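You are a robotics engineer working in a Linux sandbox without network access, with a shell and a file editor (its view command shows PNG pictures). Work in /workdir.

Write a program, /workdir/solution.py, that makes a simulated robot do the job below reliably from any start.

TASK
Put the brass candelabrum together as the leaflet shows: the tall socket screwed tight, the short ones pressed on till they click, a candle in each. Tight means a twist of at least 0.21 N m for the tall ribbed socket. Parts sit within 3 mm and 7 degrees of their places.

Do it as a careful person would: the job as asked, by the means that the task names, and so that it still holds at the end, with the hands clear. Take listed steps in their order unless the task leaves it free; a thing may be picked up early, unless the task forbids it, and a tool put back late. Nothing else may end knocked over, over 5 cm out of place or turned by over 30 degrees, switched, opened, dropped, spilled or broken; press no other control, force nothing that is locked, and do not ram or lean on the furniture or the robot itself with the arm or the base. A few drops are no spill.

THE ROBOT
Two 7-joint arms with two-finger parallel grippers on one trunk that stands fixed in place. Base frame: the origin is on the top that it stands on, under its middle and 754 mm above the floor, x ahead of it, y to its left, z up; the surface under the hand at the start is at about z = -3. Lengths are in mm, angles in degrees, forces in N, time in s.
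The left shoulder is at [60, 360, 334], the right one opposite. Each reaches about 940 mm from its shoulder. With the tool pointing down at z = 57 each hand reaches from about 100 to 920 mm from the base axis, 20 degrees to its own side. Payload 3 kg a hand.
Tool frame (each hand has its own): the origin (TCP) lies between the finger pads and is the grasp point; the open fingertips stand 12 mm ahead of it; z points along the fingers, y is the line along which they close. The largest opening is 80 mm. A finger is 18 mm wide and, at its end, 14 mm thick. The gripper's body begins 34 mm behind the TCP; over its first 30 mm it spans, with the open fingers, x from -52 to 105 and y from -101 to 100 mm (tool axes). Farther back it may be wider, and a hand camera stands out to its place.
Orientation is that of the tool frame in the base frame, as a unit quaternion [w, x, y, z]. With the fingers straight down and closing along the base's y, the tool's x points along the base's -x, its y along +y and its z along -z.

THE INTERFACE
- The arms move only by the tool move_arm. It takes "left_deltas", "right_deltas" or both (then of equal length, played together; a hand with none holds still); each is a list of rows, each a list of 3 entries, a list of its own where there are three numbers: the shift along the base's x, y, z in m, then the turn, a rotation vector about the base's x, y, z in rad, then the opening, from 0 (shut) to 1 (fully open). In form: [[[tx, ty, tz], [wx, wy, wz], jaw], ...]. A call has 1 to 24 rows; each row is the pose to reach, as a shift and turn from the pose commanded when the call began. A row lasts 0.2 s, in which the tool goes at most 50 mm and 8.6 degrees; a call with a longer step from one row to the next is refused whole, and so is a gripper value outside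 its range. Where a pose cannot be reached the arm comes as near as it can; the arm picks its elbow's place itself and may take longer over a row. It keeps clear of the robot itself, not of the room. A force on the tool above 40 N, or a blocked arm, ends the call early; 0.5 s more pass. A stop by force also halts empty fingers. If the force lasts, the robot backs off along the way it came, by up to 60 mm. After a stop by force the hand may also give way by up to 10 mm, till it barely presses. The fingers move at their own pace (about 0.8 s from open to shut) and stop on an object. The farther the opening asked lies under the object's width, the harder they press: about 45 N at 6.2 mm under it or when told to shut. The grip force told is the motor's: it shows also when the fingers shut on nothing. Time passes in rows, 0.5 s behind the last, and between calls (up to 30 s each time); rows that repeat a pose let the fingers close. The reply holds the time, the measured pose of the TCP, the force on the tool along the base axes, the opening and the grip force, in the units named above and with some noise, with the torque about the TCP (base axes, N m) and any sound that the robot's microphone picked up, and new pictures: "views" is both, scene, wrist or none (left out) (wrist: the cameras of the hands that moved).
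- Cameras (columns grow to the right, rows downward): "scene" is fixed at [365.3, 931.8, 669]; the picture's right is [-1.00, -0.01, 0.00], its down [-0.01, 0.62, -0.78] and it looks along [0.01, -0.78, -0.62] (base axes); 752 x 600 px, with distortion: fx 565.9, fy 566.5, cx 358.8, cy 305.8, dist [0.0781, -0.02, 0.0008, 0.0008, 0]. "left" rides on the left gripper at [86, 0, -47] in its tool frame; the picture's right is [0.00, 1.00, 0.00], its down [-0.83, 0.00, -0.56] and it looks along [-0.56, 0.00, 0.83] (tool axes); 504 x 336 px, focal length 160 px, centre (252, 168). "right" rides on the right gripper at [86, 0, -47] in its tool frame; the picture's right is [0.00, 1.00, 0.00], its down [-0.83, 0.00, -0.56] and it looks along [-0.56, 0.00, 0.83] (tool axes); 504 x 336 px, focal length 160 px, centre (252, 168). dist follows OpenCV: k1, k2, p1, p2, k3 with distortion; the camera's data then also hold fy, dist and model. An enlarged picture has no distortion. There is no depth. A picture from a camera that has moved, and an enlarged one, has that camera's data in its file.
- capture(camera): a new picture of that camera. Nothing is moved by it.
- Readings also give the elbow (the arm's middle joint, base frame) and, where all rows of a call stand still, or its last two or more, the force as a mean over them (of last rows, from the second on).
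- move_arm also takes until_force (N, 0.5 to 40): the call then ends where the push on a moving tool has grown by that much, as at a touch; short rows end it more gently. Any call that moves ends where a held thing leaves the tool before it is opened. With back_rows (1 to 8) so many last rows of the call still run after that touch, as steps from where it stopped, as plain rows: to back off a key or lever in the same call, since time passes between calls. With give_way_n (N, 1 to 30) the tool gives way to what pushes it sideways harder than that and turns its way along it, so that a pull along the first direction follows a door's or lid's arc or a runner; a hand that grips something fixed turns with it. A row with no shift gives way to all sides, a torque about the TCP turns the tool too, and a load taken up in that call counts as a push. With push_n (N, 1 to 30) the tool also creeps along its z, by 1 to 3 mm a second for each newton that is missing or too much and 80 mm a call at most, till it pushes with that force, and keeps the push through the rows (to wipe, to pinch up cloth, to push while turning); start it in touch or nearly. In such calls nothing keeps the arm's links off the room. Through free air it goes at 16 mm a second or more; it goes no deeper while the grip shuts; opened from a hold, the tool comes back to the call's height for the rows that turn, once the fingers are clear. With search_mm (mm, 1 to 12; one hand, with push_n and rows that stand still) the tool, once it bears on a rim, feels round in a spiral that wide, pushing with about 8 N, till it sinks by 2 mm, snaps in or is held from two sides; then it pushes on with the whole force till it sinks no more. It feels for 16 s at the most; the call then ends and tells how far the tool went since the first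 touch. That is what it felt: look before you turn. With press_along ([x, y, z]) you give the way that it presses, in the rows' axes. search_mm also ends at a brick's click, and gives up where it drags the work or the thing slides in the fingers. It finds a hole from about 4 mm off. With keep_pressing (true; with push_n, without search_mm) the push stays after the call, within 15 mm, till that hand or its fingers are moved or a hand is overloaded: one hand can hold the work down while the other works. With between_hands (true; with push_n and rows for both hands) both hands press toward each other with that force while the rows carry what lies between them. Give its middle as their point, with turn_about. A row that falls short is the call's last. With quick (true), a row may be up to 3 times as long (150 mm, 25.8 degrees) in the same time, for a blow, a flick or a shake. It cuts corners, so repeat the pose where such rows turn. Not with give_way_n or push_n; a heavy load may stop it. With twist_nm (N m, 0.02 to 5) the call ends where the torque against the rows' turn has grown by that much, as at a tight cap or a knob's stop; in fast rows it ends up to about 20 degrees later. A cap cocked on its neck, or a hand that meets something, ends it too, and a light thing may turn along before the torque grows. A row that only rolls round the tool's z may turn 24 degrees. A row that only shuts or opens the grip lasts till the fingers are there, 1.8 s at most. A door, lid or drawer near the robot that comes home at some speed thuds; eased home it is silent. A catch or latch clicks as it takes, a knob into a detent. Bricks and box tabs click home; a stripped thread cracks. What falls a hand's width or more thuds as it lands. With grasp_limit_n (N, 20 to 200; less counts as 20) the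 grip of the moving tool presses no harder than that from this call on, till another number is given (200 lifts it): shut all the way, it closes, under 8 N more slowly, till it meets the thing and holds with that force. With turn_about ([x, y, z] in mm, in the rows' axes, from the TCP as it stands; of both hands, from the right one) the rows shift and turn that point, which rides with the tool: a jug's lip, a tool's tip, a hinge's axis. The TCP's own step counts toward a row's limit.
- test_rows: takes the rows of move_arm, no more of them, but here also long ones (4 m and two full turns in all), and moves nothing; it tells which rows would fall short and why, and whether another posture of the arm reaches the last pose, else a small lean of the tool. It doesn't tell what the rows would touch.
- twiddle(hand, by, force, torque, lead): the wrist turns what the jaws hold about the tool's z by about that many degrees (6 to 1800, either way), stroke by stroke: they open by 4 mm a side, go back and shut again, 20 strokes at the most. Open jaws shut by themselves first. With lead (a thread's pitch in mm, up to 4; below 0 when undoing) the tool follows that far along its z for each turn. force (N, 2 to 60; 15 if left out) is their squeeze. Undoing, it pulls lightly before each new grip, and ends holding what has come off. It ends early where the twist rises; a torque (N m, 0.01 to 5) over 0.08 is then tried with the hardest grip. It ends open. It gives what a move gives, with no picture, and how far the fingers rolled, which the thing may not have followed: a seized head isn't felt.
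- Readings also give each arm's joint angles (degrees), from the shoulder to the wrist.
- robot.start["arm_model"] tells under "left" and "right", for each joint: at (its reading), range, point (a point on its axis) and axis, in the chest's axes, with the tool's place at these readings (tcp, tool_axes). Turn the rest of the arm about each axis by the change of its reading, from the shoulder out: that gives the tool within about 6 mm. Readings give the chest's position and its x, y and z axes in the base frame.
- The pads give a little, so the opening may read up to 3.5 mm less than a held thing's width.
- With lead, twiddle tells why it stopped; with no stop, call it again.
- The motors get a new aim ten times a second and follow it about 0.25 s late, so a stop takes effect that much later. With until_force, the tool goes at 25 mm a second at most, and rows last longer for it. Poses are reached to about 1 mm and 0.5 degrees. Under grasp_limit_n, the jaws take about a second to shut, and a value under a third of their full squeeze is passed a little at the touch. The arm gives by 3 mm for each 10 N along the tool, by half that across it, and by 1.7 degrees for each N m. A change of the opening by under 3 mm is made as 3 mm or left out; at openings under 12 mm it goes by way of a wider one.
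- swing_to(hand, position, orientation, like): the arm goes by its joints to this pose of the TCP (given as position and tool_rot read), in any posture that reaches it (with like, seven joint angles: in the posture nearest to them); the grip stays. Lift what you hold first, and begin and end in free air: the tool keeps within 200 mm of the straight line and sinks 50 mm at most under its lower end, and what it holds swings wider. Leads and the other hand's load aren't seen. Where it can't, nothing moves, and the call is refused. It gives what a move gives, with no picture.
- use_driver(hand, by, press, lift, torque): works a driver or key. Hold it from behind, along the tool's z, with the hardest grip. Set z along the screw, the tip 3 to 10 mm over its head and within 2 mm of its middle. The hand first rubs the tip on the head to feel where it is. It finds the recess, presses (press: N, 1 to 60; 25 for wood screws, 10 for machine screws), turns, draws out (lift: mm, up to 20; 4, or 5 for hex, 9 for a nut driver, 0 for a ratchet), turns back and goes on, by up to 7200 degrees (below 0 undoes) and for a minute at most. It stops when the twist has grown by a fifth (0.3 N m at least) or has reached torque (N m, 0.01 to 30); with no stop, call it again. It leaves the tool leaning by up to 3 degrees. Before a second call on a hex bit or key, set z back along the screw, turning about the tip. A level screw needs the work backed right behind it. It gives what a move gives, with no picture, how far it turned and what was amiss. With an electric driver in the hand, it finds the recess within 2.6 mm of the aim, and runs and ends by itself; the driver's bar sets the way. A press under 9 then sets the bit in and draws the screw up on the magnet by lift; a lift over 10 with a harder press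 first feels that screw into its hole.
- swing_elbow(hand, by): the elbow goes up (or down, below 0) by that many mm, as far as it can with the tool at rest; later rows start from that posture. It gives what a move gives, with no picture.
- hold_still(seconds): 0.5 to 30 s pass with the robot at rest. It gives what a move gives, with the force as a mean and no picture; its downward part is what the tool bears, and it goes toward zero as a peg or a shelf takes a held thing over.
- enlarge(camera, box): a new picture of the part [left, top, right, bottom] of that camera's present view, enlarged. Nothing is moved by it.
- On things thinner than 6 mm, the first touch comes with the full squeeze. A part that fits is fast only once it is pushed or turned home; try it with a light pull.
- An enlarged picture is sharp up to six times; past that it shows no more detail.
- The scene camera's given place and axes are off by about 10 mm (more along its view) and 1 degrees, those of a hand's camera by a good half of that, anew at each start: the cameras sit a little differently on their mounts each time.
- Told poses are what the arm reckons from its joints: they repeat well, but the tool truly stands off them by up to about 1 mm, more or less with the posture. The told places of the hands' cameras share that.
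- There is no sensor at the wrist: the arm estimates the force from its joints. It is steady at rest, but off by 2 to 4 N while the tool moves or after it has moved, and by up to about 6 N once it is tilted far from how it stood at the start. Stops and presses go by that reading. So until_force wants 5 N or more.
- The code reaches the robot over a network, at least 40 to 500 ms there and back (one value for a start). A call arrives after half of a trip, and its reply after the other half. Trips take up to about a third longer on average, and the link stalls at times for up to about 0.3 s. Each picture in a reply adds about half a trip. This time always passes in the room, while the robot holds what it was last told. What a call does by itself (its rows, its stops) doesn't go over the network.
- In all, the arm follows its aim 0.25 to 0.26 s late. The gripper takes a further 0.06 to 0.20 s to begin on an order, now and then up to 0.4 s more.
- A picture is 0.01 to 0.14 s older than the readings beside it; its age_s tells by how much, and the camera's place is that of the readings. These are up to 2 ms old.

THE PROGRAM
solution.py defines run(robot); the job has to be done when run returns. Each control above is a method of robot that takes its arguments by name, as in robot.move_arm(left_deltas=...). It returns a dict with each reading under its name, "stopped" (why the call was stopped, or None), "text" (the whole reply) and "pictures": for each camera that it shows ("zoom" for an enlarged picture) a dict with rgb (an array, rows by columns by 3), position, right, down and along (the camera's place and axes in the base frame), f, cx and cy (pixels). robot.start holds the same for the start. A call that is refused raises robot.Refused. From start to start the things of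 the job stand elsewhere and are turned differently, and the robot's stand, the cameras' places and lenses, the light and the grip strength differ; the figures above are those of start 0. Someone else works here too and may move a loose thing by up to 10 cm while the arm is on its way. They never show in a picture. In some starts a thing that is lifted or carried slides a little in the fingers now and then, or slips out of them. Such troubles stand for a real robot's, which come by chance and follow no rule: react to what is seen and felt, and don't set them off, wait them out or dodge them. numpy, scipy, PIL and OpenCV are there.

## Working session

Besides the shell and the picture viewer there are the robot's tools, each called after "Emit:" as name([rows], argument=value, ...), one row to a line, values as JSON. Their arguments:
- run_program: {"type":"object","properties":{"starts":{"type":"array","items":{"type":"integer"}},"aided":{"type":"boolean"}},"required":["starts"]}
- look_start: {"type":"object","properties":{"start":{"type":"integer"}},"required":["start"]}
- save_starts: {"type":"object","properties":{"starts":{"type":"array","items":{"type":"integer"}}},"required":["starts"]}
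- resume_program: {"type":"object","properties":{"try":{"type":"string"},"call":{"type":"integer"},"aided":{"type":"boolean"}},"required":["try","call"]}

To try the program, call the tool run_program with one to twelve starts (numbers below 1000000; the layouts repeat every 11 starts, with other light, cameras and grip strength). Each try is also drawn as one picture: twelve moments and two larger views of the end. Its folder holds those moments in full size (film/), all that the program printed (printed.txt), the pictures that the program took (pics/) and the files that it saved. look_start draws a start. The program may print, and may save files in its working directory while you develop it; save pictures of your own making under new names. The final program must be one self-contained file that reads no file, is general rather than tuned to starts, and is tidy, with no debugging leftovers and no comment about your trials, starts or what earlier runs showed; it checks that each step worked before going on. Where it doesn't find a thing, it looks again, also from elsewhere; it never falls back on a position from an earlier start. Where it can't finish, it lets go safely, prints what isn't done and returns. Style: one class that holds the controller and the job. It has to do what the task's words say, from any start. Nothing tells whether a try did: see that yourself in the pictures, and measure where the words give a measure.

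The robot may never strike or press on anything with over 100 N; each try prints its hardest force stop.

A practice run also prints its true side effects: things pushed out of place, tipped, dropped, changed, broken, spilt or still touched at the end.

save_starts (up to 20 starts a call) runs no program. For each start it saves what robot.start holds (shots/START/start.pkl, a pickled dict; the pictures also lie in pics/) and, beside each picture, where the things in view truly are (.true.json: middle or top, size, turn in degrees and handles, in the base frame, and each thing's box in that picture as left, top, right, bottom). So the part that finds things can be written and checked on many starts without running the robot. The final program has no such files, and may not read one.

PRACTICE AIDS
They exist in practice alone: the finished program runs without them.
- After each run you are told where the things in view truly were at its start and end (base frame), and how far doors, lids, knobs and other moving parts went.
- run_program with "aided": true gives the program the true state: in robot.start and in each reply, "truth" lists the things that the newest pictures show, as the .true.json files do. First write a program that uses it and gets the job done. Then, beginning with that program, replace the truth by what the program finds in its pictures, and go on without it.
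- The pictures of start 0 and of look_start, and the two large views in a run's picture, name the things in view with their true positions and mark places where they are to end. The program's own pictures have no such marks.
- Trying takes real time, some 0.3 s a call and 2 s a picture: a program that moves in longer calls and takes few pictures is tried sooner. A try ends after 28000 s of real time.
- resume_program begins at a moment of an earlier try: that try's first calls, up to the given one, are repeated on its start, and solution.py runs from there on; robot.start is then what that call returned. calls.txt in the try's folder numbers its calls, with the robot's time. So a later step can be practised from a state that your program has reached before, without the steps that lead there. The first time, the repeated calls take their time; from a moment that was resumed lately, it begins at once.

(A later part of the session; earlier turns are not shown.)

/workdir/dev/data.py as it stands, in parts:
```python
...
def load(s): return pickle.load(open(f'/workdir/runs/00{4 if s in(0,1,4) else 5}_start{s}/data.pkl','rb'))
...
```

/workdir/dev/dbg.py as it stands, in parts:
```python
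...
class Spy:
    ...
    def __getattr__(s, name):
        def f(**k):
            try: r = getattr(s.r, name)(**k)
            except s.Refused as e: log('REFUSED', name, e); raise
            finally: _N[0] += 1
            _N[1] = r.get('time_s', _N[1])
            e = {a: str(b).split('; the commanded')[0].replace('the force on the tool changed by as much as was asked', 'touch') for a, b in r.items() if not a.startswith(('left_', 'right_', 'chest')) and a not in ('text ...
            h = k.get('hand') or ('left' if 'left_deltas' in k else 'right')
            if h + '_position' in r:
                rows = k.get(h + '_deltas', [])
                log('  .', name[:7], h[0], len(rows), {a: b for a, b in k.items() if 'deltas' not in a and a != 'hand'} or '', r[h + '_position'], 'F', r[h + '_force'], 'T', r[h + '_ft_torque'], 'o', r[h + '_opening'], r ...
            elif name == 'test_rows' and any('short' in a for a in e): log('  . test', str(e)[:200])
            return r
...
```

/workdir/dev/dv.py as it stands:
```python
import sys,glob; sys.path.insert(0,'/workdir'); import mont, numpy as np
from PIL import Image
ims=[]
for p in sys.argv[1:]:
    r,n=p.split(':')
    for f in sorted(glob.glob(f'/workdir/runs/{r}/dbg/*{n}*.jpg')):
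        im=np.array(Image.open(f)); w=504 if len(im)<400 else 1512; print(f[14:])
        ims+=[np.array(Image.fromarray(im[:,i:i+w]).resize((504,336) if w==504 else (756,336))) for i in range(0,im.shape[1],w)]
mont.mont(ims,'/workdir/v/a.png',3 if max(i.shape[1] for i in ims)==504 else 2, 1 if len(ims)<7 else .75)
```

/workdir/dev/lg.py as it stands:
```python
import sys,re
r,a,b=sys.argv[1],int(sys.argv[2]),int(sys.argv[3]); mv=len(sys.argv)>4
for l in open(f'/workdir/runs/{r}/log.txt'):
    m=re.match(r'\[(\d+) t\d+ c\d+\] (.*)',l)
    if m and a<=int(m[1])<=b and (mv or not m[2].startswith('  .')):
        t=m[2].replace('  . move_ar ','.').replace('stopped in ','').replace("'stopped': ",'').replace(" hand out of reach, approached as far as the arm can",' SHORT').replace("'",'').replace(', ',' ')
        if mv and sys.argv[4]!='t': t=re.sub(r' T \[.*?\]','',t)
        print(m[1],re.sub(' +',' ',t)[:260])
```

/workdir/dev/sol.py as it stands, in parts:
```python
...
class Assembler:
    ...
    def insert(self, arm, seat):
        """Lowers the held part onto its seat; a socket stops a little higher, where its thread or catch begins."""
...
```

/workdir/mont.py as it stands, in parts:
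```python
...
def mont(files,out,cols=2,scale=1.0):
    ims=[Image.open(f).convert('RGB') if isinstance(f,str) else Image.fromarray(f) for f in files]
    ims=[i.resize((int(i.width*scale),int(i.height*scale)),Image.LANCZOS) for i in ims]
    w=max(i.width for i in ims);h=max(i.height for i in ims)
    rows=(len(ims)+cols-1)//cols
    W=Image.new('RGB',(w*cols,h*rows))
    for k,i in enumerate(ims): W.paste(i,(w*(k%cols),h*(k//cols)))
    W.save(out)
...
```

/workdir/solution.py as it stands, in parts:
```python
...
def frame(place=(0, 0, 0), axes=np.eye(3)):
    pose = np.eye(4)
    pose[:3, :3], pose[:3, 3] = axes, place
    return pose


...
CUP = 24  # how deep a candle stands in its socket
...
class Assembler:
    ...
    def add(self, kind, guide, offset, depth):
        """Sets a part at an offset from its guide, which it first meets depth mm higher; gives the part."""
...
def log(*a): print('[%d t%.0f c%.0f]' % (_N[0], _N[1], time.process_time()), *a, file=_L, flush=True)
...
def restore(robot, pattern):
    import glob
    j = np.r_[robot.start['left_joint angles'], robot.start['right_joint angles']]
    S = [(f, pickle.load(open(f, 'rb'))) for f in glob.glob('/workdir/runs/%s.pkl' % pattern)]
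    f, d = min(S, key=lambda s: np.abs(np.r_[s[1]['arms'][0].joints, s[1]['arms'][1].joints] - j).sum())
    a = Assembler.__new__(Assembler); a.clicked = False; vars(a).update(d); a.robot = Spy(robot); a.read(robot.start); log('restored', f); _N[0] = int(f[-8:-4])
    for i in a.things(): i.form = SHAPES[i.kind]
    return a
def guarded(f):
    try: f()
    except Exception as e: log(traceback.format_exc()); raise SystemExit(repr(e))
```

```bash
cd /workdir && python3 dev/lg.py 017_start31 380 1010 | grep "identify\|gone\|TROUBLE\|plan short" | cut -c1-130 | sed 's/ z \[.* lean/ lean/' | awk '!/identify/ || /0\.[4-9][0-9] \[/' | head -50; grep twiddle runs/017_start31/log.txt | cut -c1-500;  echo; python3 dev/lg.py 017_start32 0 710 | grep "identify\|gone\|TROUBLE\|plan pan" | cut -c1-130 | sed 's/ z \[.* lean/ lean/' | awk '!/identify/ || /pan/' | head -50; python3 dev/lg.py 017_start25 0 311 | grep "identify" | cut -c1-100 | grep " arm\|\[4[01]"
```

```text
513 TROUBLE the pan slipped out of the hand
542 identify [244.9 327.3 10.37] pan 0.57 [250.04 323.41 7.62] [0. 0. 1.]
648 plan short socket left 13.1 [236.29 -77.03 20.32] lean 60 to [279.1 156.33 111.32] [ 0
685 plan short socket right 16.1 [ 52.83 -222.71 10.22] lean 45 to [478.91 147.74 111.3
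688 plan short socket right 22.5 [ 52.83 -222.71 10.22] lean 45 to [203.23 -27.39 2.73]
688 plan short socket left 26.1 [ 306.71 -208.46 20.76] lean 180 to [430.77 535.68 17.3
708 plan short socket left 10.4 [453.72 512.73 19.04] lean 35 to [478.91 147.74 111.32] [
719 TROUBLE the short socket slipped out of the hand
745 identify [371.2 420.8 10.37] short socket 0.74 [370.82 427.51 17.3 ] [ 0.57 -0.82 -0. ]
745 plan short socket right 16.1 [ 52.83 -222.71 10.22] lean 45 to [478.91 147.74 111.3
747 plan short socket left 18.3 [377.33 418.03 19.9 ] lean 60 to [444.91 521.54 2.32] [
767 plan short socket left 2.9 [444.91 521.54 35.32] lean 0 to [478.91 147.74 111.32] [ 0. -0.
802 plan short socket right 15.2 [ 52.83 -222.71 10.22] lean 45 to [374.65 52.13 127.32
804 plan short socket left 25.9 [319.64 -87.91 20.16] lean 180 to [424.91 521.54 17.32] [ 
823 plan short socket left 9.3 [457.37 521.54 19.04] lean 35 to [374.65 52.13 127.32] [0. 0. 
828 TROUBLE the short socket is not where it was
907 identify [473. 336. 0.37] short socket 0.44 [486.38 341.95 7.41] [-0.23 -0.97 -0. ]
907 identify [ 386. -255. 10.83] short socket 0.47 [ 371.69 -257.55 6.86] [-0.23 -0.97 0.01]
907 plan short socket left 31.6 [ 60.74 -230.4 10.03] lean 180 to [459.05 507.39 17.32] [-
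929 plan short socket left 10.0 [436.1 530.35 19.04] lean 35 to [374.65 52.13 127.32] [
967 TROUBLE no short socket is in sight
993 identify [346.1 -96.6 10.83] short socket 0.49 [364.09 -94.96 17.69] [-0.53 0.85 0. ]
993 plan short socket left 3.3 [351.01 -81.39 46.99] lean 0 to [ 374.74 -111.89 17.69] [-0.
999 TROUBLE the short socket is not where it was
[442 t571 c86]   . twiddle l 0 {'by': 1800, 'force': 20, 'torque': 0.294, 'lead': 1.25} [378.5, 153.0, 209.2] F [-0.9, 0.6, 2.7] T [-0.15, 0.15, -0.2] o 29.1 13.7 [ 22 -17  12 157   5  40 -19] {'stopped': 'the force on the tool passed its limit at 40 N (the readings are from after the stop)', 'stops so far': '1, the hardest at 40 N', 'fingers rolled': '630.0', 'strokes': '5'}
[447 t642 c86]   . twiddle l 0 {'by': 1800, 'force': 20, 'torque': 0.294, 'lead': 1.25} [372.2, 148.4, 204.6] F [1.5, 0.2, -0.4] T [-0.18, 0.31, 0.06] o 44.7 0.1 [  38  -17   -4  158   -2   39 -124] {'stops so far': '1, the hardest at 40 N', 'fingers rolled': '881.0', 'strokes': '7'}
[448 t668 c86]   . twiddle l 0 {'by': 1800, 'force': 20, 'torque': 0.294, 'lead': 1.25} [374.3, 148.5, 201.6] F [-0.7, -0.4, -0.4] T [-0.08, 0.15, 0.02] o 46.5 0.0 [ 34 -16   0 158   1  38 -99] {'stopped': 'the twist at the wrist rose to the torque asked for', 'stops so far': '1, the hardest at 40 N', 'fingers rolled': '78.0', 'strokes': '3'}

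63 identify [ 86. -63. 14.] pan 0.60 [ 96.52 -64.97 10.61] [0. 0. 1.]
63 identify [242. 453. 14.12] pan 0.53 [244.69 449.99 11.1 ] [0. 0. 1.]
63 identify [179. 369. 4.12] pan 0.58 [194.22 362.01 11.04] [ 0. -0. 1.]
63 identify [317. 429. 14.12] pan 0.49 [320.99 423.53 11.01] [ 0. -0. 1.]
63 identify [305. 342. 14.12] pan 0.48 [309.46 336.94 10.92] [0. 0. 1.]
63 identify [359. 285. 14.12] pan 0.36 [361.79 309.07 28.26] [-0.96 0.28 -0. ]
63 identify [422. 237. 14.12] pan 0.35 [444.15 254.46 16.94] [-0.95 0.28 -0.11]
63 identify [ 386. -303. 4.] pan 0.00 [ 370. -295. 0.5] [0. 0. 1.]
63 identify [143. -33. 14.] pan 0.00 [121. -21. 10.5] [0. 0. 1.]
63 identify [ 92. -480. 4.] pan 0.00 [ 82. -474. 0.5] [0. 0. 1.]
63 identify [ 89. 642. 4.12] pan 0.00 [111. 620. 0.5] [0. 0. 1.]
63 identify [116. 0. 14.] pan 0.35 [134.74 -0.2 27.97] [-0.23 -0.97 -0.08]
63 identify [437. 150. 4.12] pan 0.00 [427. 160. 0.5] [0. 0. 1.]
63 identify [ 98. 690. 4.12] pan 0.00 [ 78. 682. 0.5] [0. 0. 1.]
63 identify [ 68. 690. 4.12] pan 0.00 [ 76. 680. 0.5] [0. 0. 1.]
63 identify [ 26. -471. 4.] pan 0.26 [ 5.17 -448.27 17.99] [ 0.09 1. -0. ]
63 identify [-16. 690. 4.12] pan 0.00 [-34. 684. 0.5] [0. 0. 1.]
63 identify [ 200. -510. 4.] pan 0.00 [ 204. -518. 0.5] [0. 0. 1.]
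63 identify [494. 318. 4.12] pan 0.29 [476.82 343.54 18.46] [ 0.98 -0.18 -0. ]
239 plan pan right 7.6 [321.2 422.78 22.1 ] lean 15 to [261.75 118.74 157.96] [0. 0. 1.
310 TROUBLE the tall socket slipped out of the hand
335 identify [537.5 421.4 4.12] pan 0.00 [549.5 415.4 0.5] [0. 0. 1.]
335 identify [462.5 268.4 4.12] pan 0.34 [484.85 292.14 21. ] [-0.16 -0.49 0.86]
335 identify [603.5 337.4 4.12] pan 0.00 [605.5 359.4 0.5] [0. 0. 1.]
335 identify [651.5 292.4 4.12] pan 0.00 [637.5 294.4 0.5] [0. 0. 1.]
335 identify [651.5 409.4 4.12] pan 0.00 [663.5 407.4 0.5] [0. 0. 1.]
335 identify [534.5 505.4 4.12] pan 0.00 [532.5 523.4 0.5] [0. 0. 1.]
335 identify [492.5 484.4 14.12] pan 0.00 [476.5 476.4 0.5] [0. 0. 1.]
335 identify [483.5 286.4 4.12] pan 0.00 [479.5 284.4 0.5] [0. 0. 1.]
335 identify [549.5 268.4 4.12] pan 0.00 [549.5 252.4 0.5] [0. 0. 1.]
335 identify [501.5 283.4 4.12] pan 0.00 [479.5 279.4 0.5] [0. 0. 1.]
387 gone pan [244.69 449.99 11.1 ]
387 identify [470. 279. 4.12] pan 0.31 [454.84 302.19 27.89] [ 0.97 -0.23 0. ]
387 identify [239. 453. 14.12] pan 0.50 [243.81 451.18 10.07] [0. 0. 1.]
387 identify [548. 417. 4.12] pan 0.33 [530.65 428.13 18.02] [ 0.89 -0.45 -0. ]
387 identify [305. 339. 14.12] pan 0.44 [308.95 337.61 9.78] [-0. 0. 1.]
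387 identify [548. 240. 4.12] pan 0.00 [562. 250. 0.5] [0. 0. 1.]
387 identify [ 212. -213. 14.] pan 0.25 [ 214.21 -191.11 27.77] [ 0.97 -0.24 0. ]
387 identify [422. 234. 14.12] pan 0.00 [422. 254. 0.5] [0. 0. 1.]
387 identify [ -16. -168. 4.] pan 0.00 [ 6. -174. 0.5] [0. 0. 1.]
387 identify [146. -36. 14.] pan 0.00 [124. -22. 10.5] [0. 0. 1.]
387 identify [ 386. -303. 4.] pan 0.00 [ 372. -297. 0.5] [0. 0. 1.]
387 identify [ 86. 642. 4.12] pan 0.00 [ 82. 634. 0.5] [0. 0. 1.]
387 identify [ 92. -480. 4.] pan 0.00 [ 82. -474. 0.5] [0. 0. 1.]
387 identify [ 26. -468. 4.] pan 0.25 [ 38.27 -448.28 18.02] [ 0.01 1. -0. ]
387 identify [116. -3. 14.] pan 0.33 [136.1 -0.29 27.71] [-0.24 -0.97 -0.07]
387 identify [485. 471. 14.12] pan 0.38 [490.26 453.77 27.98] [ 0.97 -0.26 -0. ]
387 identify [116. 102. 4.] pan 0.00 [126. 80. 0.5] [0. 0. 1.]
387 identify [173. 51. 4.] pan 0.00 [179. 69. 0.5] [0. 0. 1.]
387 identify [428. 156. 4.12] pan 0.00 [426. 162. 0.5] [0. 0. 1.]
61 identify [419. 288. 8.33] pan 0.34 [418.67 307.46 22.34] [-1. -0.04 -0. ]
61 identify [431. -78. 9.34] ball 0.47 [412.83 -91.16 9.09] [ 1. -0.08 0.03]
61 identify [419. 381. 8.33] arm 0.46 [418.96 388.28 14.72] [-0. -0. 1.]
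61 identify [356. 384. 8.33] arm 0.49 [356.95 388.78 14.81] [-0. -0. 1.]
61 identify [419. 486. 8.33] pan 0.34 [427.36 464.06 22.24] [-0.95 0.3 -0. ]
61 identify [419. 408. 8.33] arm 0.45 [419.01 388.23 14.61] [-0. -0. 1.]
61 identify [419. 336. 8.33] pan 0.39 [420.1 320.94 21.52] [-1. 0.06 0. ]
61 identify [419. 432. 8.33] ball 0.38 [436.77 425.16 18.67] [-1. 0.04 -0. ]
61 identify [ 11. 573. -1.67] arm 0.00 [ 11. 586.5 4.75] [0. 0. 1.]
61 identify [155. 492. -1.67] arm 0.00 [144.2 500.1 4.75] [0. 0. 1.]
61 identify [ 23. 168. -1.67] arm 0.00 [ 39.2 186.9 4.75] [0. 0. 1.]
61 identify [470. 177. -1.67] arm 0.00 [472.7 193.2 4.75] [0. 0. 1.]
61 identify [128. 234. -1.67] arm 0.00 [130.7 239.4 4.75] [0. 0. 1.]
61 identify [ 275. -510. -0.66] arm 0.00 [ 277.7 -504.6 5.75] [0. 0. 1.]
61 identify [497. 174. -1.67] arm 0.00 [515.9 187.5 4.75] [0. 0. 1.]
61 identify [167. 228. -1.67] arm 0.00 [177.8 230.7 4.75] [0. 0. 1.]
175 identify [415.5 277.9 8.33] ball 0.30 [421.16 280.18 20.64] [-0.09 0.8 0.59]
175 identify [268.5 -58.1 9.34] arm 0.00 [263.1 -41.9 5.75] [0. 0. 1.]
175 identify [250.5 -25.1 -0.66] arm 0.00 [247.8 -38.6 15.75] [0. 0. 1.]
175 identify [157.5 127.9 -1.67] arm 0.00 [141.3 114.4 4.75] [0. 0. 1.]
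175 identify [169.5 130.9 -1.67] arm 0.00 [188.4 144.4 4.75] [0. 0. 1.]
175 identify [115.5 229.9 -1.67] arm 0.00 [126.3 229.9 4.75] [0. 0. 1.]
175 identify [142.5 229.9 -1.67] arm 0.00 [161.4 246.1 4.75] [0. 0. 1.]
231 identify [506. 459. -1.67] arm 0.00 [497.9 453.6 4.75] [0. 0. 1.]
231 identify [419. 288. 8.33] pan 0.31 [414.8 308.37 22.09] [-0.97 0.22 0. ]
231 identify [431. -75. 9.34] ball 0.55 [412.9 -98.42 9.47] [-1. 0.07 0.05]
231 identify [419. 381. 8.33] arm 0.47 [418.3 391.9 14.29] [-0. -0. 1.]
231 identify [419. 483. 8.33] pan 0.32 [425.19 460.65 22.33] [-0.96 0.28 0. ]
231 identify [419. 333. 8.33] pan 0.38 [419.74 319.27 22.26] [-1. 0.09 0. ]
231 identify [125. 234. -1.67] arm 0.00 [141.2 236.7 4.75] [0. 0. 1.]
231 identify [470. 177. -1.67] arm 0.00 [456.5 193.2 4.75] [0. 0. 1.]
231 identify [248. 15. -0.66] arm 0.00 [256.1 33.9 5.75] [0. 0. 1.]
231 identify [ 20. 168. -1.67] arm 0.00 [ 1.1 186.9 4.75] [0. 0. 1.]
231 identify [ 23. 156. -1.67] arm 0.00 [ 39.2 174.9 4.75] [0. 0. 1.]
231 identify [152. 489. -1.67] arm 0.00 [143.9 505.2 4.75] [0. 0. 1.]
231 identify [ 11. 570. -1.67] arm 0.00 [ 13.7 588.9 4.75] [0. 0. 1.]
231 identify [497. 180. -1.67] arm 0.00 [488.9 198.9 4.75] [0. 0. 1.]
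231 identify [242. 690. -1.67] arm 0.00 [223.1 706.2 4.75] [0. 0. 1.]
231 identify [128. 489. -1.67] arm 0.00 [146.9 505.2 4.75] [0. 0. 1.]
231 identify [401. 66. -0.66] arm 0.00 [382.1 84.9 5.75] [0. 0. 1.]
256 identify [377.4 -75. 9.34] arm 0.00 [369.3 -85.8 15.75] [0. 0. 1.]
256 identify [ 239.4 -288. 9.34] arm 0.00 [ 255.6 -306.9 15.75] [0. 0. 1.]
256 identify [ 197.4 -288. 9.34] arm 0.00 [ 181.2 -296.1 15.75] [0. 0. 1.]
311 identify [506. 459. -1.67] arm 0.00 [506. 456.3 4.75] [0. 0. 1.]
311 identify [146. 552. -1.67] arm 0.00 [146. 543.9 4.75] [0. 0. 1.]
311 identify [419. 288. 8.33] pan 0.35 [418.94 310.75 22.31] [-1. -0.02 -0. ]
311 identify [419. 378. 8.33] arm 0.49 [418.23 387.6 15.41] [-0. 0. 1.]
```

```bash
cd /workdir && python3 dev/lg.py 017_start31 818 907 m | grep -v "0.00 \[" | cut -c1-150 | head -42; ls runs/017_start31/dbg | grep "review" | tr '\n' ' '; python3 dev/dv.py 017_start31:08[45]*review
```

```text
819 .l 6 [445.2 519.2 35.3] F [1.5 2.1 -1.1] o 39.8 27.0 [ 3 21 -22 146 -77 21 -33] {stops so far: 1 the hardest at 40 N}
820 .l 3 [444.8 519.5 24.1] F [0.9 0.1 -1.8] o 39.8 26.8 [ 3 24 -22 145 -79 20 -30] {stops so far: 1 the hardest at 40 N}
821 .l 8 {until_force: 5} [445.6 519.6 20.3] F [0.1 -0.7 -0.6] o 39.8 26.6 [ 3 24 -22 144 -80 20 -30] {row 8 (left hand): touch stops so far: 1 the ha
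821 down [ 0.36 0.07 0.55 -0.16 0.13 0.04]
822 .l 3 [445.6 519.7 20.1] F [0.1 0.0 -1.1] o 48.9 0.3 [ 3 24 -22 144 -80 20 -30] {stops so far: 1 the hardest at 40 N}
823 .l 6 [445.4 499.6 55.0] F [0.6 -0.4 -1.9] o 48.6 0.0 [ 4 16 -20 149 -72 24 -36] {stops so far: 1 the hardest at 40 N}
823 plan short socket left 9.3 [457.37 521.54 19.04] z [-0.82 0. -0.57] x [-0.57 0. 0.82] lean 35 to [374.65 52.13 127.32] [0. 0. 1.]
825 .l 14 [521.5 470.8 63.3] F [-0.7 1.8 1.5] o 39.8 16.4 [ 1 46 -13 96 -1 93 -12] {stops so far: 1 the hardest at 40 N}
827 .l 6 [483.7 522.9 37.8] F [0.4 1.3 1.5] o 39.8 16.0 [ -2 46 -15 102 -4 87 -15] {stops so far: 1 the hardest at 40 N}
828 refit 0.17 [0.67 2.99 0.05] [ 1. 0.02 -0. ]
828 TROUBLE the short socket is not where it was
828 ===== trouble
829 .l 3 [499.7 522.6 49.1] F [-0.8 2.5 0.7] o 39.8 15.9 [ -2 47 -15 98 -4 90 -16] {stops so far: 1 the hardest at 40 N}
830 .r 3 [430.5 -659.1 419.0] F [0.5 -0.6 0.8] o 68.1 0.0 [-27 -15 -11 122 -3 73 3] {stops so far: 1 the hardest at 40 N}
832 .l 8 [523.6 546.0 155.3] F [0.6 0.5 -2.7] o 39.8 16.0 [ -2 11 -20 134 7 41 3] {stops so far: 1 the hardest at 40 N}
840 .l 24 [595.4 586.9 163.6] F [-1.9 0.9 -1.0] o 39.8 16.3 [ -24 25 1 107 2 62 -167] {stops so far: 1 the hardest at 40 N}
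841 .l 1 [598.8 589.8 166.4] F [-0.5 0.0 -1.2] o 39.8 16.7 [ -26 26 2 106 1 64 -174] {stops so far: 1 the hardest at 40 N}
849 .l 16 [368.9 588.3 164.6] F [0.8 1.1 -1.2] o 39.8 16.1 [-32 -10 -6 161 29 27 -94] {stops so far: 1 the hardest at 40 N}
857 .l 19 [420.2 299.9 350.0] F [0.5 1.3 -1.5] o 39.8 15.9 [ 1 -34 7 148 5 66 -165] {stops so far: 1 the hardest at 40 N}
865 .l 22 [430.0 380.2 349.2] F [-1.3 1.9 0.1] o 39.8 16.1 [-28 -11 27 125 -2 98 -13] {stops so far: 1 the hardest at 40 N}
873 .l 10 [329.5 119.6 350.5] F [0.8 0.4 0.0] o 39.8 16.2 [-17 -44 41 145 43 85 49] {stops so far: 1 the hardest at 40 N}
880  . swing_e l 0 {by: 200} [329.9 119.9 350.5] F [0.5 0.0 0.0] o 39.8 16.1 [ 13 -34 18 147 28 74 63] {left SHORT: row 1 stops so far: 1 the hardest 
882 .l 17 [430.1 659.4 419.7] F [0.3 0.9 -0.2] o 39.8 16.3 [-16 -16 -20 122 -6 73 6] {stops so far: 1 the hardest at 40 N}
884 .r 24 [440.6 -342.1 361.9] F [-0.1 -0.8 0.6] o 68.1 0.0 [ 16 -32 -12 145 -6 66 -132] {stops so far: 1 the hardest at 40 N}
885 .r 4 [419.9 -300.1 350.8] F [-0.8 0.0 1.1] o 68.1 0.1 [ 23 -34 -12 148 -8 66 -154] {stops so far: 1 the hardest at 40 N}
893 .r 22 [430.1 -379.6 349.2] F [-0.7 1.7 1.1] o 68.1 0.0 [ -3 -10 4 125 -5 98 -9] {stops so far: 1 the hardest at 40 N}
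901 .r 10 [329.5 -120.5 349.9] F [-1.1 0.2 0.9] o 68.1 0.1 [ 5 -36 24 147 32 76 59] {stops so far: 1 the hardest at 40 N}
907 identify [473. 336. 0.37] short socket 0.44 [486.38 341.95 7.41] [-0.23 -0.97 -0. ]
907 identify [407. -45. 10.83] short socket 0.39 [386.93 -27.01 7.28] [-0.99 0.05 0.12]
907 identify [404. -63. 10.83] short socket 0.22 [391.07 -52.44 7.74] [-0.86 -0.51 0.05]
907 identify [ 392. -201. 10.83] short socket 0.36 [ 386.92 -187.19 6.64] [ 0.98 -0.21 -0.02]
907 identify [ 386. -255. 10.83] short socket 0.47 [ 371.69 -257.55 6.86] [-0.23 -0.97 0.01]
907 identify [473. 279. 0.37] short socket 0.35 [487.12 299.26 7.2 ] [ 0.26 0.96 -0.1 ]
907 plan short socket left 31.6 [ 60.74 -230.4 10.03] z [-0.3 -0.4 -0.87] x [ 0.51 0.7 -0.5 ] lean 180 to [459.05 507.39 17.32] [-0.71 0.71 0. ]
0255_024_review.jpg 0313_027_review.jpg 0542_050_review.jpg 0745_069_review.jpg 0855_078_review.jpg 0907_079_review.jpg 0993_085_review.jpg 1027_087_review.jpg 1086_088_review.jpg 1112_089_review.jpg 1169_090_review.jpg 1195_091_review.jpg 1253_092_review.jpg 1279_093_review.jpg 1336_094_review.jpg 017_start31/dbg/0855_078_review.jpg
017_start31/dbg/0993_085_review.jpg
```

View /workdir/v/a.png

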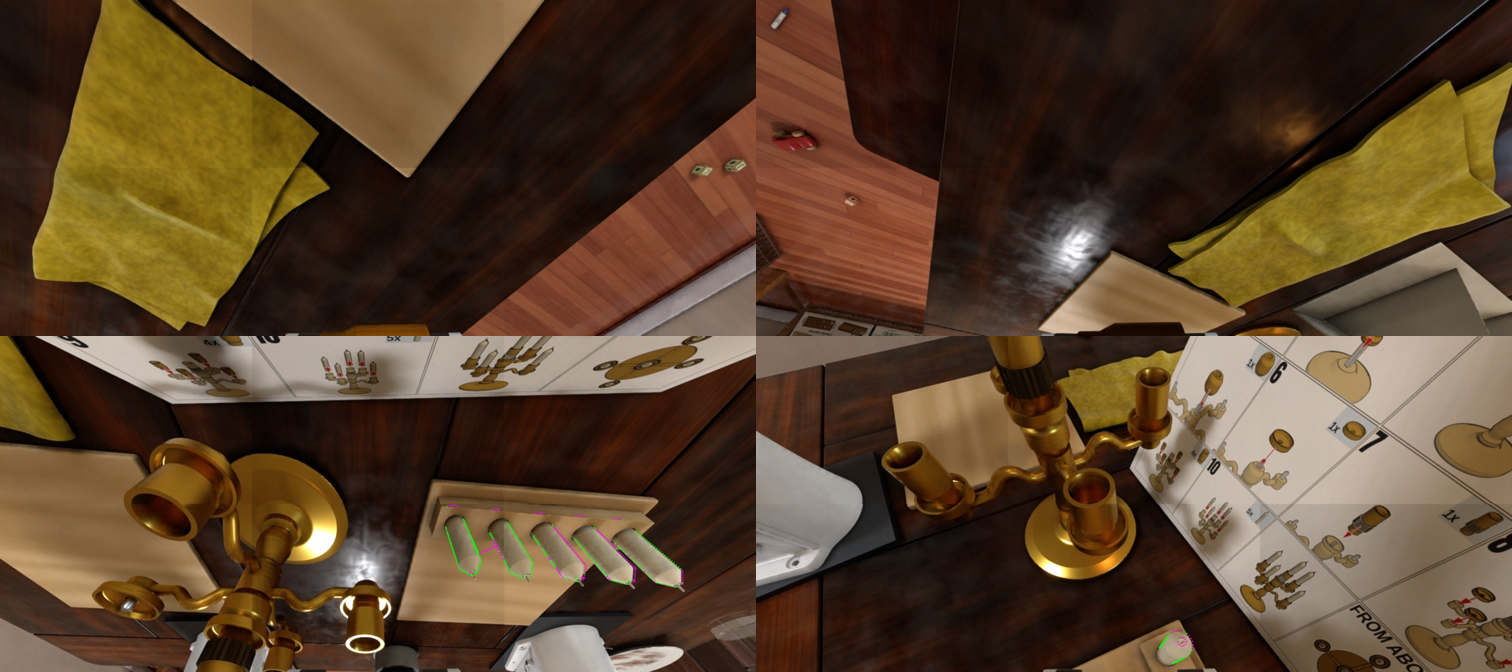

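```bash
cd /workdir && python3 dev/lg.py 017_start31 804 819 m | cut -c1-130; python3 dev/lg.py 017_start31 907 912 m | cut -c1-190;  ls runs/017_start31/pics | wc -l; ls runs/017_start31/pics | sed -n '400,404p'; python3 - <<'E'
n=[l.split() for l in open('/workdir/runs/017_start31/calls.txt')]
e=[int(a[0]) for a in n if a[-1]=='enlarge']
print([(i,c) for i,c in enumerate(e) if 804<c<830])
E
```

```text
804 .l 20 [430.0 659.6 420.4] F [0.4 -1.4 0.3] o 38.0 0.1 [-12 -17 -24 122 -7 74 7] {stops so far: 1 the hardest at 40 N}
804 plan short socket left 25.9 [319.64 -87.91 20.16] z [ 0.43 0.26 -0.87] x [0.74 0.46 0.5 ] lean 180 to [424.91 521.54 17.32] [ 
806 .l 24 [529.8 38.3 329.5] F [0.4 1.8 -1.8] o 52.0 0.0 [ 27 7 15 110 -28 71 -38] {stops so far: 1 the hardest at 40 N}
807 .l 13 [311.2 -151.3 91.5] F [-0.5 0.0 -0.2] o 52.0 0.1 [ 50 32 22 115 -52 56 -41] {stops so far: 1 the hardest at 40 N}
809 .l 6 [304.6 -97.4 51.7] F [0.2 0.4 0.0] o 52.0 0.1 [ 49 30 20 124 -57 49 -35] {stops so far: 1 the hardest at 40 N}
810 refit 0.85 [-0.29 0.96 0.21] [ 0.53 -0.85 -0. ]
811 .l 1 [303.8 -96.2 51.4] F [0.3 0.4 -0.4] o 52.0 0.0 [ 49 30 20 124 -57 49 -35] {stops so far: 1 the hardest at 40 N}
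812 .l 9 {until_force: 8} [319.0 -87.5 20.0] F [-0.2 -1.5 -1.2] o 52.0 0.0 [ 48 34 17 123 -61 46 -33] {stops so far: 1 the hardest
813 .l 3 [319.1 -87.5 20.2] F [-0.2 -1.4 -1.2] o 39.8 27.4 [ 48 34 17 123 -61 46 -33] {stops so far: 1 the hardest at 40 N}
814 .l 3 [319.1 -87.2 40.8] F [-0.4 -1.0 -2.8] o 39.8 27.0 [ 48 31 18 124 -59 47 -35] {stops so far: 1 the hardest at 40 N}
814 bring 3.6 [445.24 519.53 19.75] [ 0. 0.5 -0.87] [0. 0.87 0.5 ]
816 .l 24 [534.4 373.2 219.3] F [1.4 -0.6 -2.0] o 39.8 26.9 [ 10 -2 -4 141 -46 47 -65] {stops so far: 1 the hardest at 40 N}
817 .l 6 [495.3 519.6 79.8] F [-0.5 1.6 -1.4] o 39.8 27.0 [ -1 17 -16 142 -63 27 -47] {stops so far: 1 the hardest at 40 N}
819 .l 6 [445.2 519.2 35.3] F [1.5 2.1 -1.1] o 39.8 27.0 [ 3 21 -22 146 -77 21 -33] {stops so far: 1 the hardest at 40 N}
907 identify [473. 336. 0.37] short socket 0.44 [486.38 341.95 7.41] [-0.23 -0.97 -0. ]
907 identify [ 5. 243. 0.37] short socket 0.00 [ -9. 257. 12.] [0. 0. 1.]
907 identify [524. 486. 0.37] short socket 0.00 [528. 466. 12.] [0. 0. 1.]
907 identify [ 401. -102. 10.83] short socket 0.00 [ 401. -120. 13.] [0. 0. 1.]
907 identify [548. 312. 0.37] short socket 0.00 [562. 318. 12.] [0. 0. 1.]
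907 identify [407. -45. 10.83] short socket 0.39 [386.93 -27.01 7.28] [-0.99 0.05 0.12]
907 identify [404. -63. 10.83] short socket 0.22 [391.07 -52.44 7.74] [-0.86 -0.51 0.05]
907 identify [ 398. -135. 10.83] short socket 0.00 [ 400. -121. 13.] [0. 0. 1.]
907 identify [524. 240. 0.37] short socket 0.00 [540. 220. 12.] [0. 0. 1.]
907 identify [ 14. 162. 0.83] short socket 0.00 [ 10. 146. 12.] [0. 0. 1.]
907 identify [ 392. -201. 10.83] short socket 0.36 [ 386.92 -187.19 6.64] [ 0.98 -0.21 -0.02]
907 identify [ 20. 129. 0.83] short socket 0.00 [ 26. 117. 13.] [0. 0. 1.]
907 identify [ 386. -255. 10.83] short socket 0.47 [ 371.69 -257.55 6.86] [-0.23 -0.97 0.01]
907 identify [473. 279. 0.37] short socket 0.35 [487.12 299.26 7.2 ] [ 0.26 0.96 -0.1 ]
907 identify [497. 264. 0.37] short socket 0.00 [489. 270. 12.] [0. 0. 1.]
907 identify [500. 447. 0.37] short socket 0.00 [494. 445. 12.] [0. 0. 1.]
907 identify [497. 375. 0.37] short socket 0.00 [493. 393. 12.] [0. 0. 1.]
907 identify [440. 285. 10.37] short socket 0.00 [428. 271. 12.] [0. 0. 1.]
907 identify [ 59. -510. 0.83] short socket 0.00 [ 65. -504. 13.] [0. 0. 1.]
907 identify [128. 477. 0.37] short socket 0.00 [136. 489. 12.] [0. 0. 1.]
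907 identify [ 44. 636. 0.37] short socket 0.00 [ 34. 642. 12.] [0. 0. 1.]
907 identify [ 200. -510. 0.83] short socket 0.00 [ 212. -518. 13.] [0. 0. 1.]
907 identify [281. 90. 0.83] short socket 0.00 [263. 78. 13.] [0. 0. 1.]
907 identify [ 500. -336. 0.83] short socket 0.00 [ 480. -336. 13.] [0. 0. 1.]
907 identify [ -13. -105. 0.83] short socket 0.00 [ -7. -95. 13.] [0. 0. 1.]
907 identify [ 218. -510. 0.83] short socket 0.00 [ 212. -516. 13.] [0. 0. 1.]
907 identify [ 548. -306. 0.83] short socket 0.00 [ 562. -308. 13.] [0. 0. 1.]
907 identify [ 536. -324. 0.83] short socket 0.00 [ 550. -308. 13.] [0. 0. 1.]
907 identify [548. 360. 0.37] short socket 0.00 [558. 352. 12.] [0. 0. 1.]
907 identify [236. 21. 0.83] short socket 0.00 [222. 21. 13.] [0. 0. 1.]
907 identify [ -28. -231. 0.83] short socket 0.00 [ -34. -249. 13.] [0. 0. 1.]
907 identify [170. -24. 10.83] short socket 0.00 [180. -14. 23.] [0. 0. 1.]
907 identify [ 116. -510. 0.83] short socket 0.00 [ 100. -508. 13.] [0. 0. 1.]
907 plan short socket left 31.6 [ 60.74 -230.4 10.03] z [-0.3 -0.4 -0.87] x [ 0.51 0.7 -0.5 ] lean 180 to [459.05 507.39 17.32] [-0.71 0.71 0. ]
908  . swing_e r 0 {by: 200} [330.0 -120.9 349.8] F [-1.3 0.6 0.7] o 68.1 0.0 [ 16 -34 16 147 27 73 63] {right SHORT: row 1 stops so far: 1 the hardest at 40 N}
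910 .r 17 [429.5 -660.0 420.5] F [0.4 0.0 0.8] o 68.1 0.1 [-14 -16 -23 122 -6 74 6] {stops so far: 1 the hardest at 40 N}
912 .l 24 [515.9 -15.5 357.6] F [-0.3 1.2 0.9] o 55.9 0.0 [ 23 1 13 117 20 52 -46] {heard: thud stops so far: 1 the hardest at 40 N}
1144
1249_zoom.png
1250_zoom.json
1250_zoom.png
1251_zoom.json
1251_zoom.png
[(263, 808), (264, 810), (265, 818), (266, 826), (267, 828)]
```

```bash
cd /workdir && ls runs/017_start31/pics | grep "^8[0-3].*png" | tr '\n' ' '; cat > dev/pv.py <<'E'
import sys,glob; sys.path.insert(0,'/workdir'); import mont, numpy as np
from PIL import Image
r=sys.argv[1]; ims=[np.array(Image.open(glob.glob(f'/workdir/runs/{r}/pics/{int(n):03d}_*.png')[0]).convert('RGB')) for n in sys.argv[2:]]
mont.mont(ims,'/workdir/v/a.png',3,1 if len(ims)<7 else .75)
E
python3 dev/pv.py 017_start31 818 826 828
```

```text
801_zoom.png 803_zoom.png 811_zoom.png 813_zoom.png 820_zoom.png 822_zoom.png 829_zoom.png 833_zoom.png 837_zoom.png 839_zoom.png Traceback (most recent call last):
  File "/workdir/dev/pv.py", line 3, in <module>
    r=sys.argv[1]; ims=[np.array(Image.open(glob.glob(f'/workdir/runs/{r}/pics/{int(n):03d}_*.png')[0]).convert('RGB')) for n in sys.argv[2:]]
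                                            ~~~~~~~~~~~~~~~~~~~~~~~~~~~~~~~~~~~~~~~~~~~~~~~~~~~~~~~^^^
IndexError: list index out of range
```

View /workdir/v/a.png

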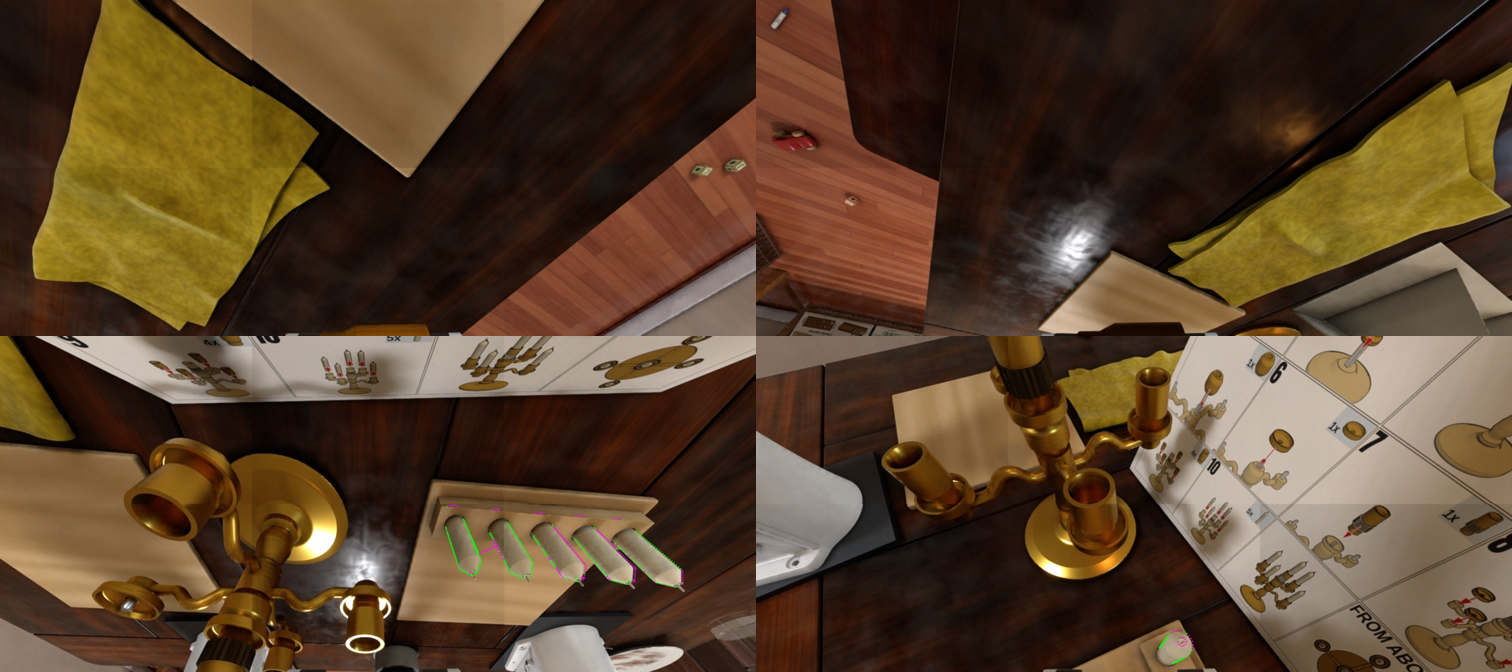

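```bash
cd /workdir && cat > dev/pv.py <<'E'
import sys,glob,os; sys.path.insert(0,'/workdir'); import mont, numpy as np
from PIL import Image
r='/workdir/runs/'+sys.argv[1]
e=[int(l.split()[0]) for l in open(r+'/calls.txt') if l.split()[-1]=='enlarge']
F=sorted(glob.glob(r+'/pics/*zoom.png'),key=lambda f:int(os.path.basename(f).split('_')[0])); e=e[len(e)-len(F):]
ims=[np.array(Image.open(F[e.index(int(n))]).convert('RGB')) for n in sys.argv[2:]]
mont.mont(ims,'/workdir/v/a.png',3,1 if len(ims)<7 else .75)
E
python3 dev/pv.py 017_start31 818 826 828
```

```text
(no output)
```

View /workdir/v/a.png

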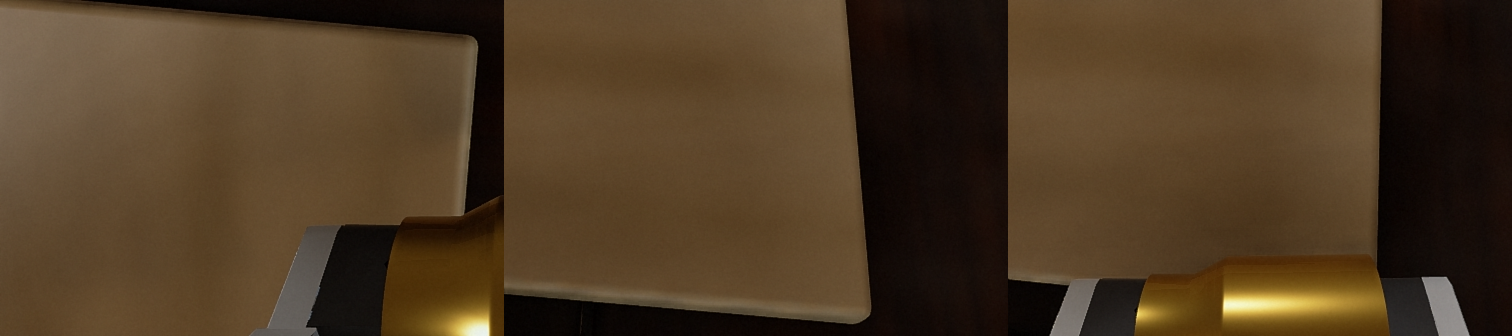

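```bash
cd /workdir && sed -i "s/ and 'allow' not in a/ and 'allow' not in a and a != 'stops so far'/" dev/dbg.py; python3 dev/lg.py 017_start31 436 470 t | sed 's/stops so far: 1 the hardest at 40 N//; s/{by: 1800.*1.25}//' | cut -c1-170 | grep -v "^4[56][0-9] \.. [36] " ; for s in 22 27 29 32; do grep -B2 twiddle runs/017_start$s/log.txt | grep "twiddle\| end " | sed "s/{'by.*1.25}//; s/'stopped.*asked for'/STOP/" | cut -c1-200; done
```

```text
437 .l 3 [379.4 152.1 226.4] F [0.7 1.7 -1.3] T [-0.21 0.2 -0.14] o 29.1 26.8 [ 34 -20 -1 157 -1 42 -104] 
438 grip [0.8 0.76 0.54] [ 0.5 -0.64 -0.31 -0.28 -0.09 -0. ]
438 aim 0.76 [-1.14 1.52 -0.09]
438 aim 0.86 [-0.73 1.36 0.02]
439 .l 2 [379.1 153.2 221.0] F [0.3 0.0 -1.8] T [-0.05 -0.11 0.06] o 29.1 26.7 [ 34 -19 -1 157 0 42 -105] 
440 .l 5 [378.2 152.4 217.1] F [0.6 0.4 -1.8] T [-0.09 -0.01 0.2] o 29.1 26.9 [ 34 -18 -1 157 0 41 -104] 
440 off [-0.64 -0.39 13.26 0.03 0.09 -0.19]
441 .l 8 {until_force: 7} [378.8 152.6 209.7] F [0.6 0.0 -2.1] T [-0.3 0.02 0.07] o 29.1 27.0 [ 34 -17 -1 158 0 40 -105] {row 6 (left hand): touch}
441 end [-0.04 -0.19 5.86 -0.03 -0.06 -0.04]
442  . twiddle l 0  [378.5 153.0 209.2] F [-0.9 0.6 2.7] T [-0.15 0.15 -0.2] o 29.1 13.7 [ 22 -17 12 157 5 40 -19] {the force on the tool passed its limit at 40 N (the re
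443 .l 3 [378.4 153.2 208.5] F [0.6 0.0 -0.1] T [-0.13 0.13 -0.13] o 29.1 27.8 [ 22 -17 12 157 5 40 -19] {}
444 .l 5 [378.4 153.2 208.5] F [0.5 0.1 0.1] T [-0.17 0.21 -0.13] o 29.1 26.8 [ 22 -17 12 158 5 40 -19] {}
445 .l 5 [378.4 153.2 208.4] F [0.8 0.3 0.4] T [-0.2 0.19 -0.14] o 29.1 27.0 [ 22 -17 12 158 5 40 -20] {}
446 .l 5 [378.4 153.2 208.4] F [0.8 0.1 0.4] T [-0.14 0.19 -0.02] o 29.1 26.6 [ 22 -17 12 158 5 40 -21] {}
447  . twiddle l 0  [372.2 148.4 204.6] F [1.5 0.2 -0.4] T [-0.18 0.31 0.06] o 44.7 0.1 [ 38 -17 -4 158 -2 39 -124] { fingers rolled: 881.0 strokes: 7}
448  . twiddle l 0  [374.3 148.5 201.6] F [-0.7 -0.4 -0.4] T [-0.08 0.15 0.02] o 46.5 0.0 [ 34 -16 0 158 1 38 -99] {the twist at the wrist rose to the torque asked for  f
449 .l 3 [374.6 147.5 201.5] F [-0.5 -0.3 -0.4] T [-0.09 0.16 -0.07] o 29.4 27.2 [ 34 -16 0 158 1 38 -99] {}
450 .l 5 [374.5 147.5 201.4] F [-0.9 -0.4 -0.5] T [-0.11 0.18 0.2] o 29.4 27.2 [ 34 -16 0 158 1 38 -99] {}
452 .l 4 [375.2 148.0 231.4] F [0.6 -0.2 1.2] T [-0.07 0.34 -0.05] o 38.5 0.1 [ 34 -20 0 157 1 44 -99] {}
459 check [0.78 0.78 0.39] [-0.36 1.17 0.28 -0.04 -0. 0. ]
461 .l 2 [374.9 147.9 282.2] F [1.2 1.9 0.8] T [-0.26 0.26 -0.04] o 38.5 0.1 [ 34 -26 0 153 0 53 -99] {}
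468 pegs [-0.35 1.17 -0.47 0. 0. 0.34]
468 pegs [-0.65 1.45 -0.8 -0. 0. 0.31]
468 ===== pan
468 plan pan right 7.4 [315.54 370.13 17.97] z [-0.25 0.07 -0.97] x [-0.93 0.25 0.26] lean 15 to [279.1 156.33 108.32] [ 0. -0. 1.]
470 .l 23 [429.2 660.5 420.3] F [-0.1 0.9 0.5] T [-0.33 0.08 0.0] o 38.5 0.2 [-18 -16 -19 122 -5 73 5] {}
[377 t562 c97] end [-0.51 -0.13  5.48  0.02 -0.05 -0.26]
[378 t627 c97]   . twiddle l 0  [377.4, 103.5, 206.5] F [2.0, 0.6, 0.1] T [0.09, 0.31, -0.01] o 47.1 0.1 [  48  -12  -10  153   -3   39 -195] {'fingers rolled': '1040.0', 'strokes': '7'}
[379 t676 c97]   . twiddle l 0  [377.3, 103.7, 205.1] F [1.1, 0.4, 0.3] T [0.0, 0.18, 0.01] o 46.5 0.1 [ 28 -12  11 154   5  38 -41] {STOP, 'fingers rolled': '414.0', 'strokes': '5'}
[311 t412 c73] end [-0.01 -0.25  5.48  0.2  -0.07 -0.03]
[312 t476 c73]   . twiddle r 0  [365.0, 79.0, 203.9] F [0.6, 0.6, -0.2] T [-0.2, 0.09, -0.05] o 45.9 0.1 [ 41   8  14 129  -4  43 103] {'fingers rolled': '1010.0', 'strokes': '7'}
[313 t524 c73]   . twiddle r 0  [365.2, 78.6, 202.0] F [0.4, -0.1, -1.3] T [0.04, 0.16, -0.14] o 46.2 0.2 [ 28   9  28 129  -6  43 -32] {STOP, 'fingers rolled': '431.0', 'strokes': '5'}
[417 t560 c82] end [ 0.03 -0.32  4.95 -0.02  0.01  0.02]
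[418 t624 c82]   . twiddle r 0  [249.4, 137.8, 206.2] F [0.0, -1.8, 0.5] T [0.12, -0.12, 0.11] o 45.0 0.1 [ 43   8  26 129  -6  44 101] {'fingers rolled': '1040.0', 'strokes': '7'}
[419 t671 c82]   . twiddle r 0  [251.2, 137.1, 204.6] F [-0.9, 0.4, 0.0] T [-0.22, -0.03, -0.07] o 45.6 0.1 [ 27  10  42 129 -11  44 -76] {STOP, 'fingers rolled': '396.0', 'strokes': '5'}
[436 t577 c108] end [-0.33  0.34  4.6  -0.08 -0.08 -0.18]
[437 t642 c108]   . twiddle r 0  [261.5, 118.0, 208.5] F [3.0, -1.3, 0.9] T [0.19, 0.28, 0.06] o 46.7 0.1 [ 38   6  29 132  -5  43 100] {'fingers rolled': '980.0', 'strokes': '6'}
[438 t690 c108]   . twiddle r 0  [261.5, 118.2, 205.7] F [1.0, -1.9, 0.3] T [0.35, 0.15, -0.1] o 46.2 0.0 [ 33   6  34 132  -5  42  -6] {STOP, 'fingers rolled': '491.0', 'strokes': '5'}
```

```bash
cd /workdir && cat > dev/t_x.py <<'E'
def run(robot):
    a = restore(robot, '017_start22/state/*')
    old = a.read
    def read(reply):
        old(reply); out = []
        for cam, box in (('scene', [250, 130, 450, 290]), ('left' if 'left_position' in reply and not a.arms[0].resting else 'right', [0, 0, 504, 336])):
            for t in robot.enlarge(camera=cam, box=box).get('truth', []):
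                p = t.get('middle') or t.get('top') or t.get('position')
                if 'socket' in str(t.get('name', t)) and p and abs(p[0] - 347) < 15 and abs(p[1] - 9) < 15: out.append((cam, str({k: v for k, v in t.items() if k not in ('name', 'box')})[:150]))
        log('T', out)
        return reply
    a.read = read
    def go():
        log(str(robot.start.get('truth'))[:600])
        br = [t for t in a.built if t.kind == 'arm'][1]
        a.add('short socket', br, frame((100, 0, 19)), 10.5)
        for s in [t for t in a.built if t.kind == 'short socket'][:2]:
            a.add('candle', s, frame((s.form.height - CUP) * Z), CUP)
    guarded(go)
E
cat runs/017_start22/solution.py dev/t_x.py > solution.py; python3 -c "
import json,glob; print(str(json.load(open(glob.glob('/workdir/shots/0/pics/*scene.true.json')[0])))[:500])"
```

```text
{'time_s': 0.0, 'things': [{'name': 'candelabrum foot', 'centre': [377.0, 104.0, 84.0], 'size': [150.0, 150.0, 175.0], 'yaw': -19.0, 'tilt': 0, 'foot_top_z': [-3.0, 172.0], 'box': [325, 230, 406, 338]}, {'name': 'tall column', 'centre': [331.0, 477.0, 42.0], 'size': [38.0, 36.0, 70.0], 'yaw': -99.0, 'tilt': 0, 'foot_top_z': [7.0, 77.0], 'box': [386, 438, 414, 494]}, {'name': 'brass ball', 'centre': [259.0, 553.0, 12.0], 'size': [37.0, 35.0, 30.0], 'yaw': -135.0, 'tilt': 0, 'foot_top_z': [-3.0, 2
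```

```bash
cd /workdir && sed -i "s/p = t.get('middle').*/p = t.get('centre')/; s/str({k: v for k, v in t.items() if k not in ('name', 'box')})\[:150\]/p, t.get('tilt')/" dev/t_x.py && cat runs/017_start22/solution.py dev/t_x.py > solution.py
```

```text
(no output)
```

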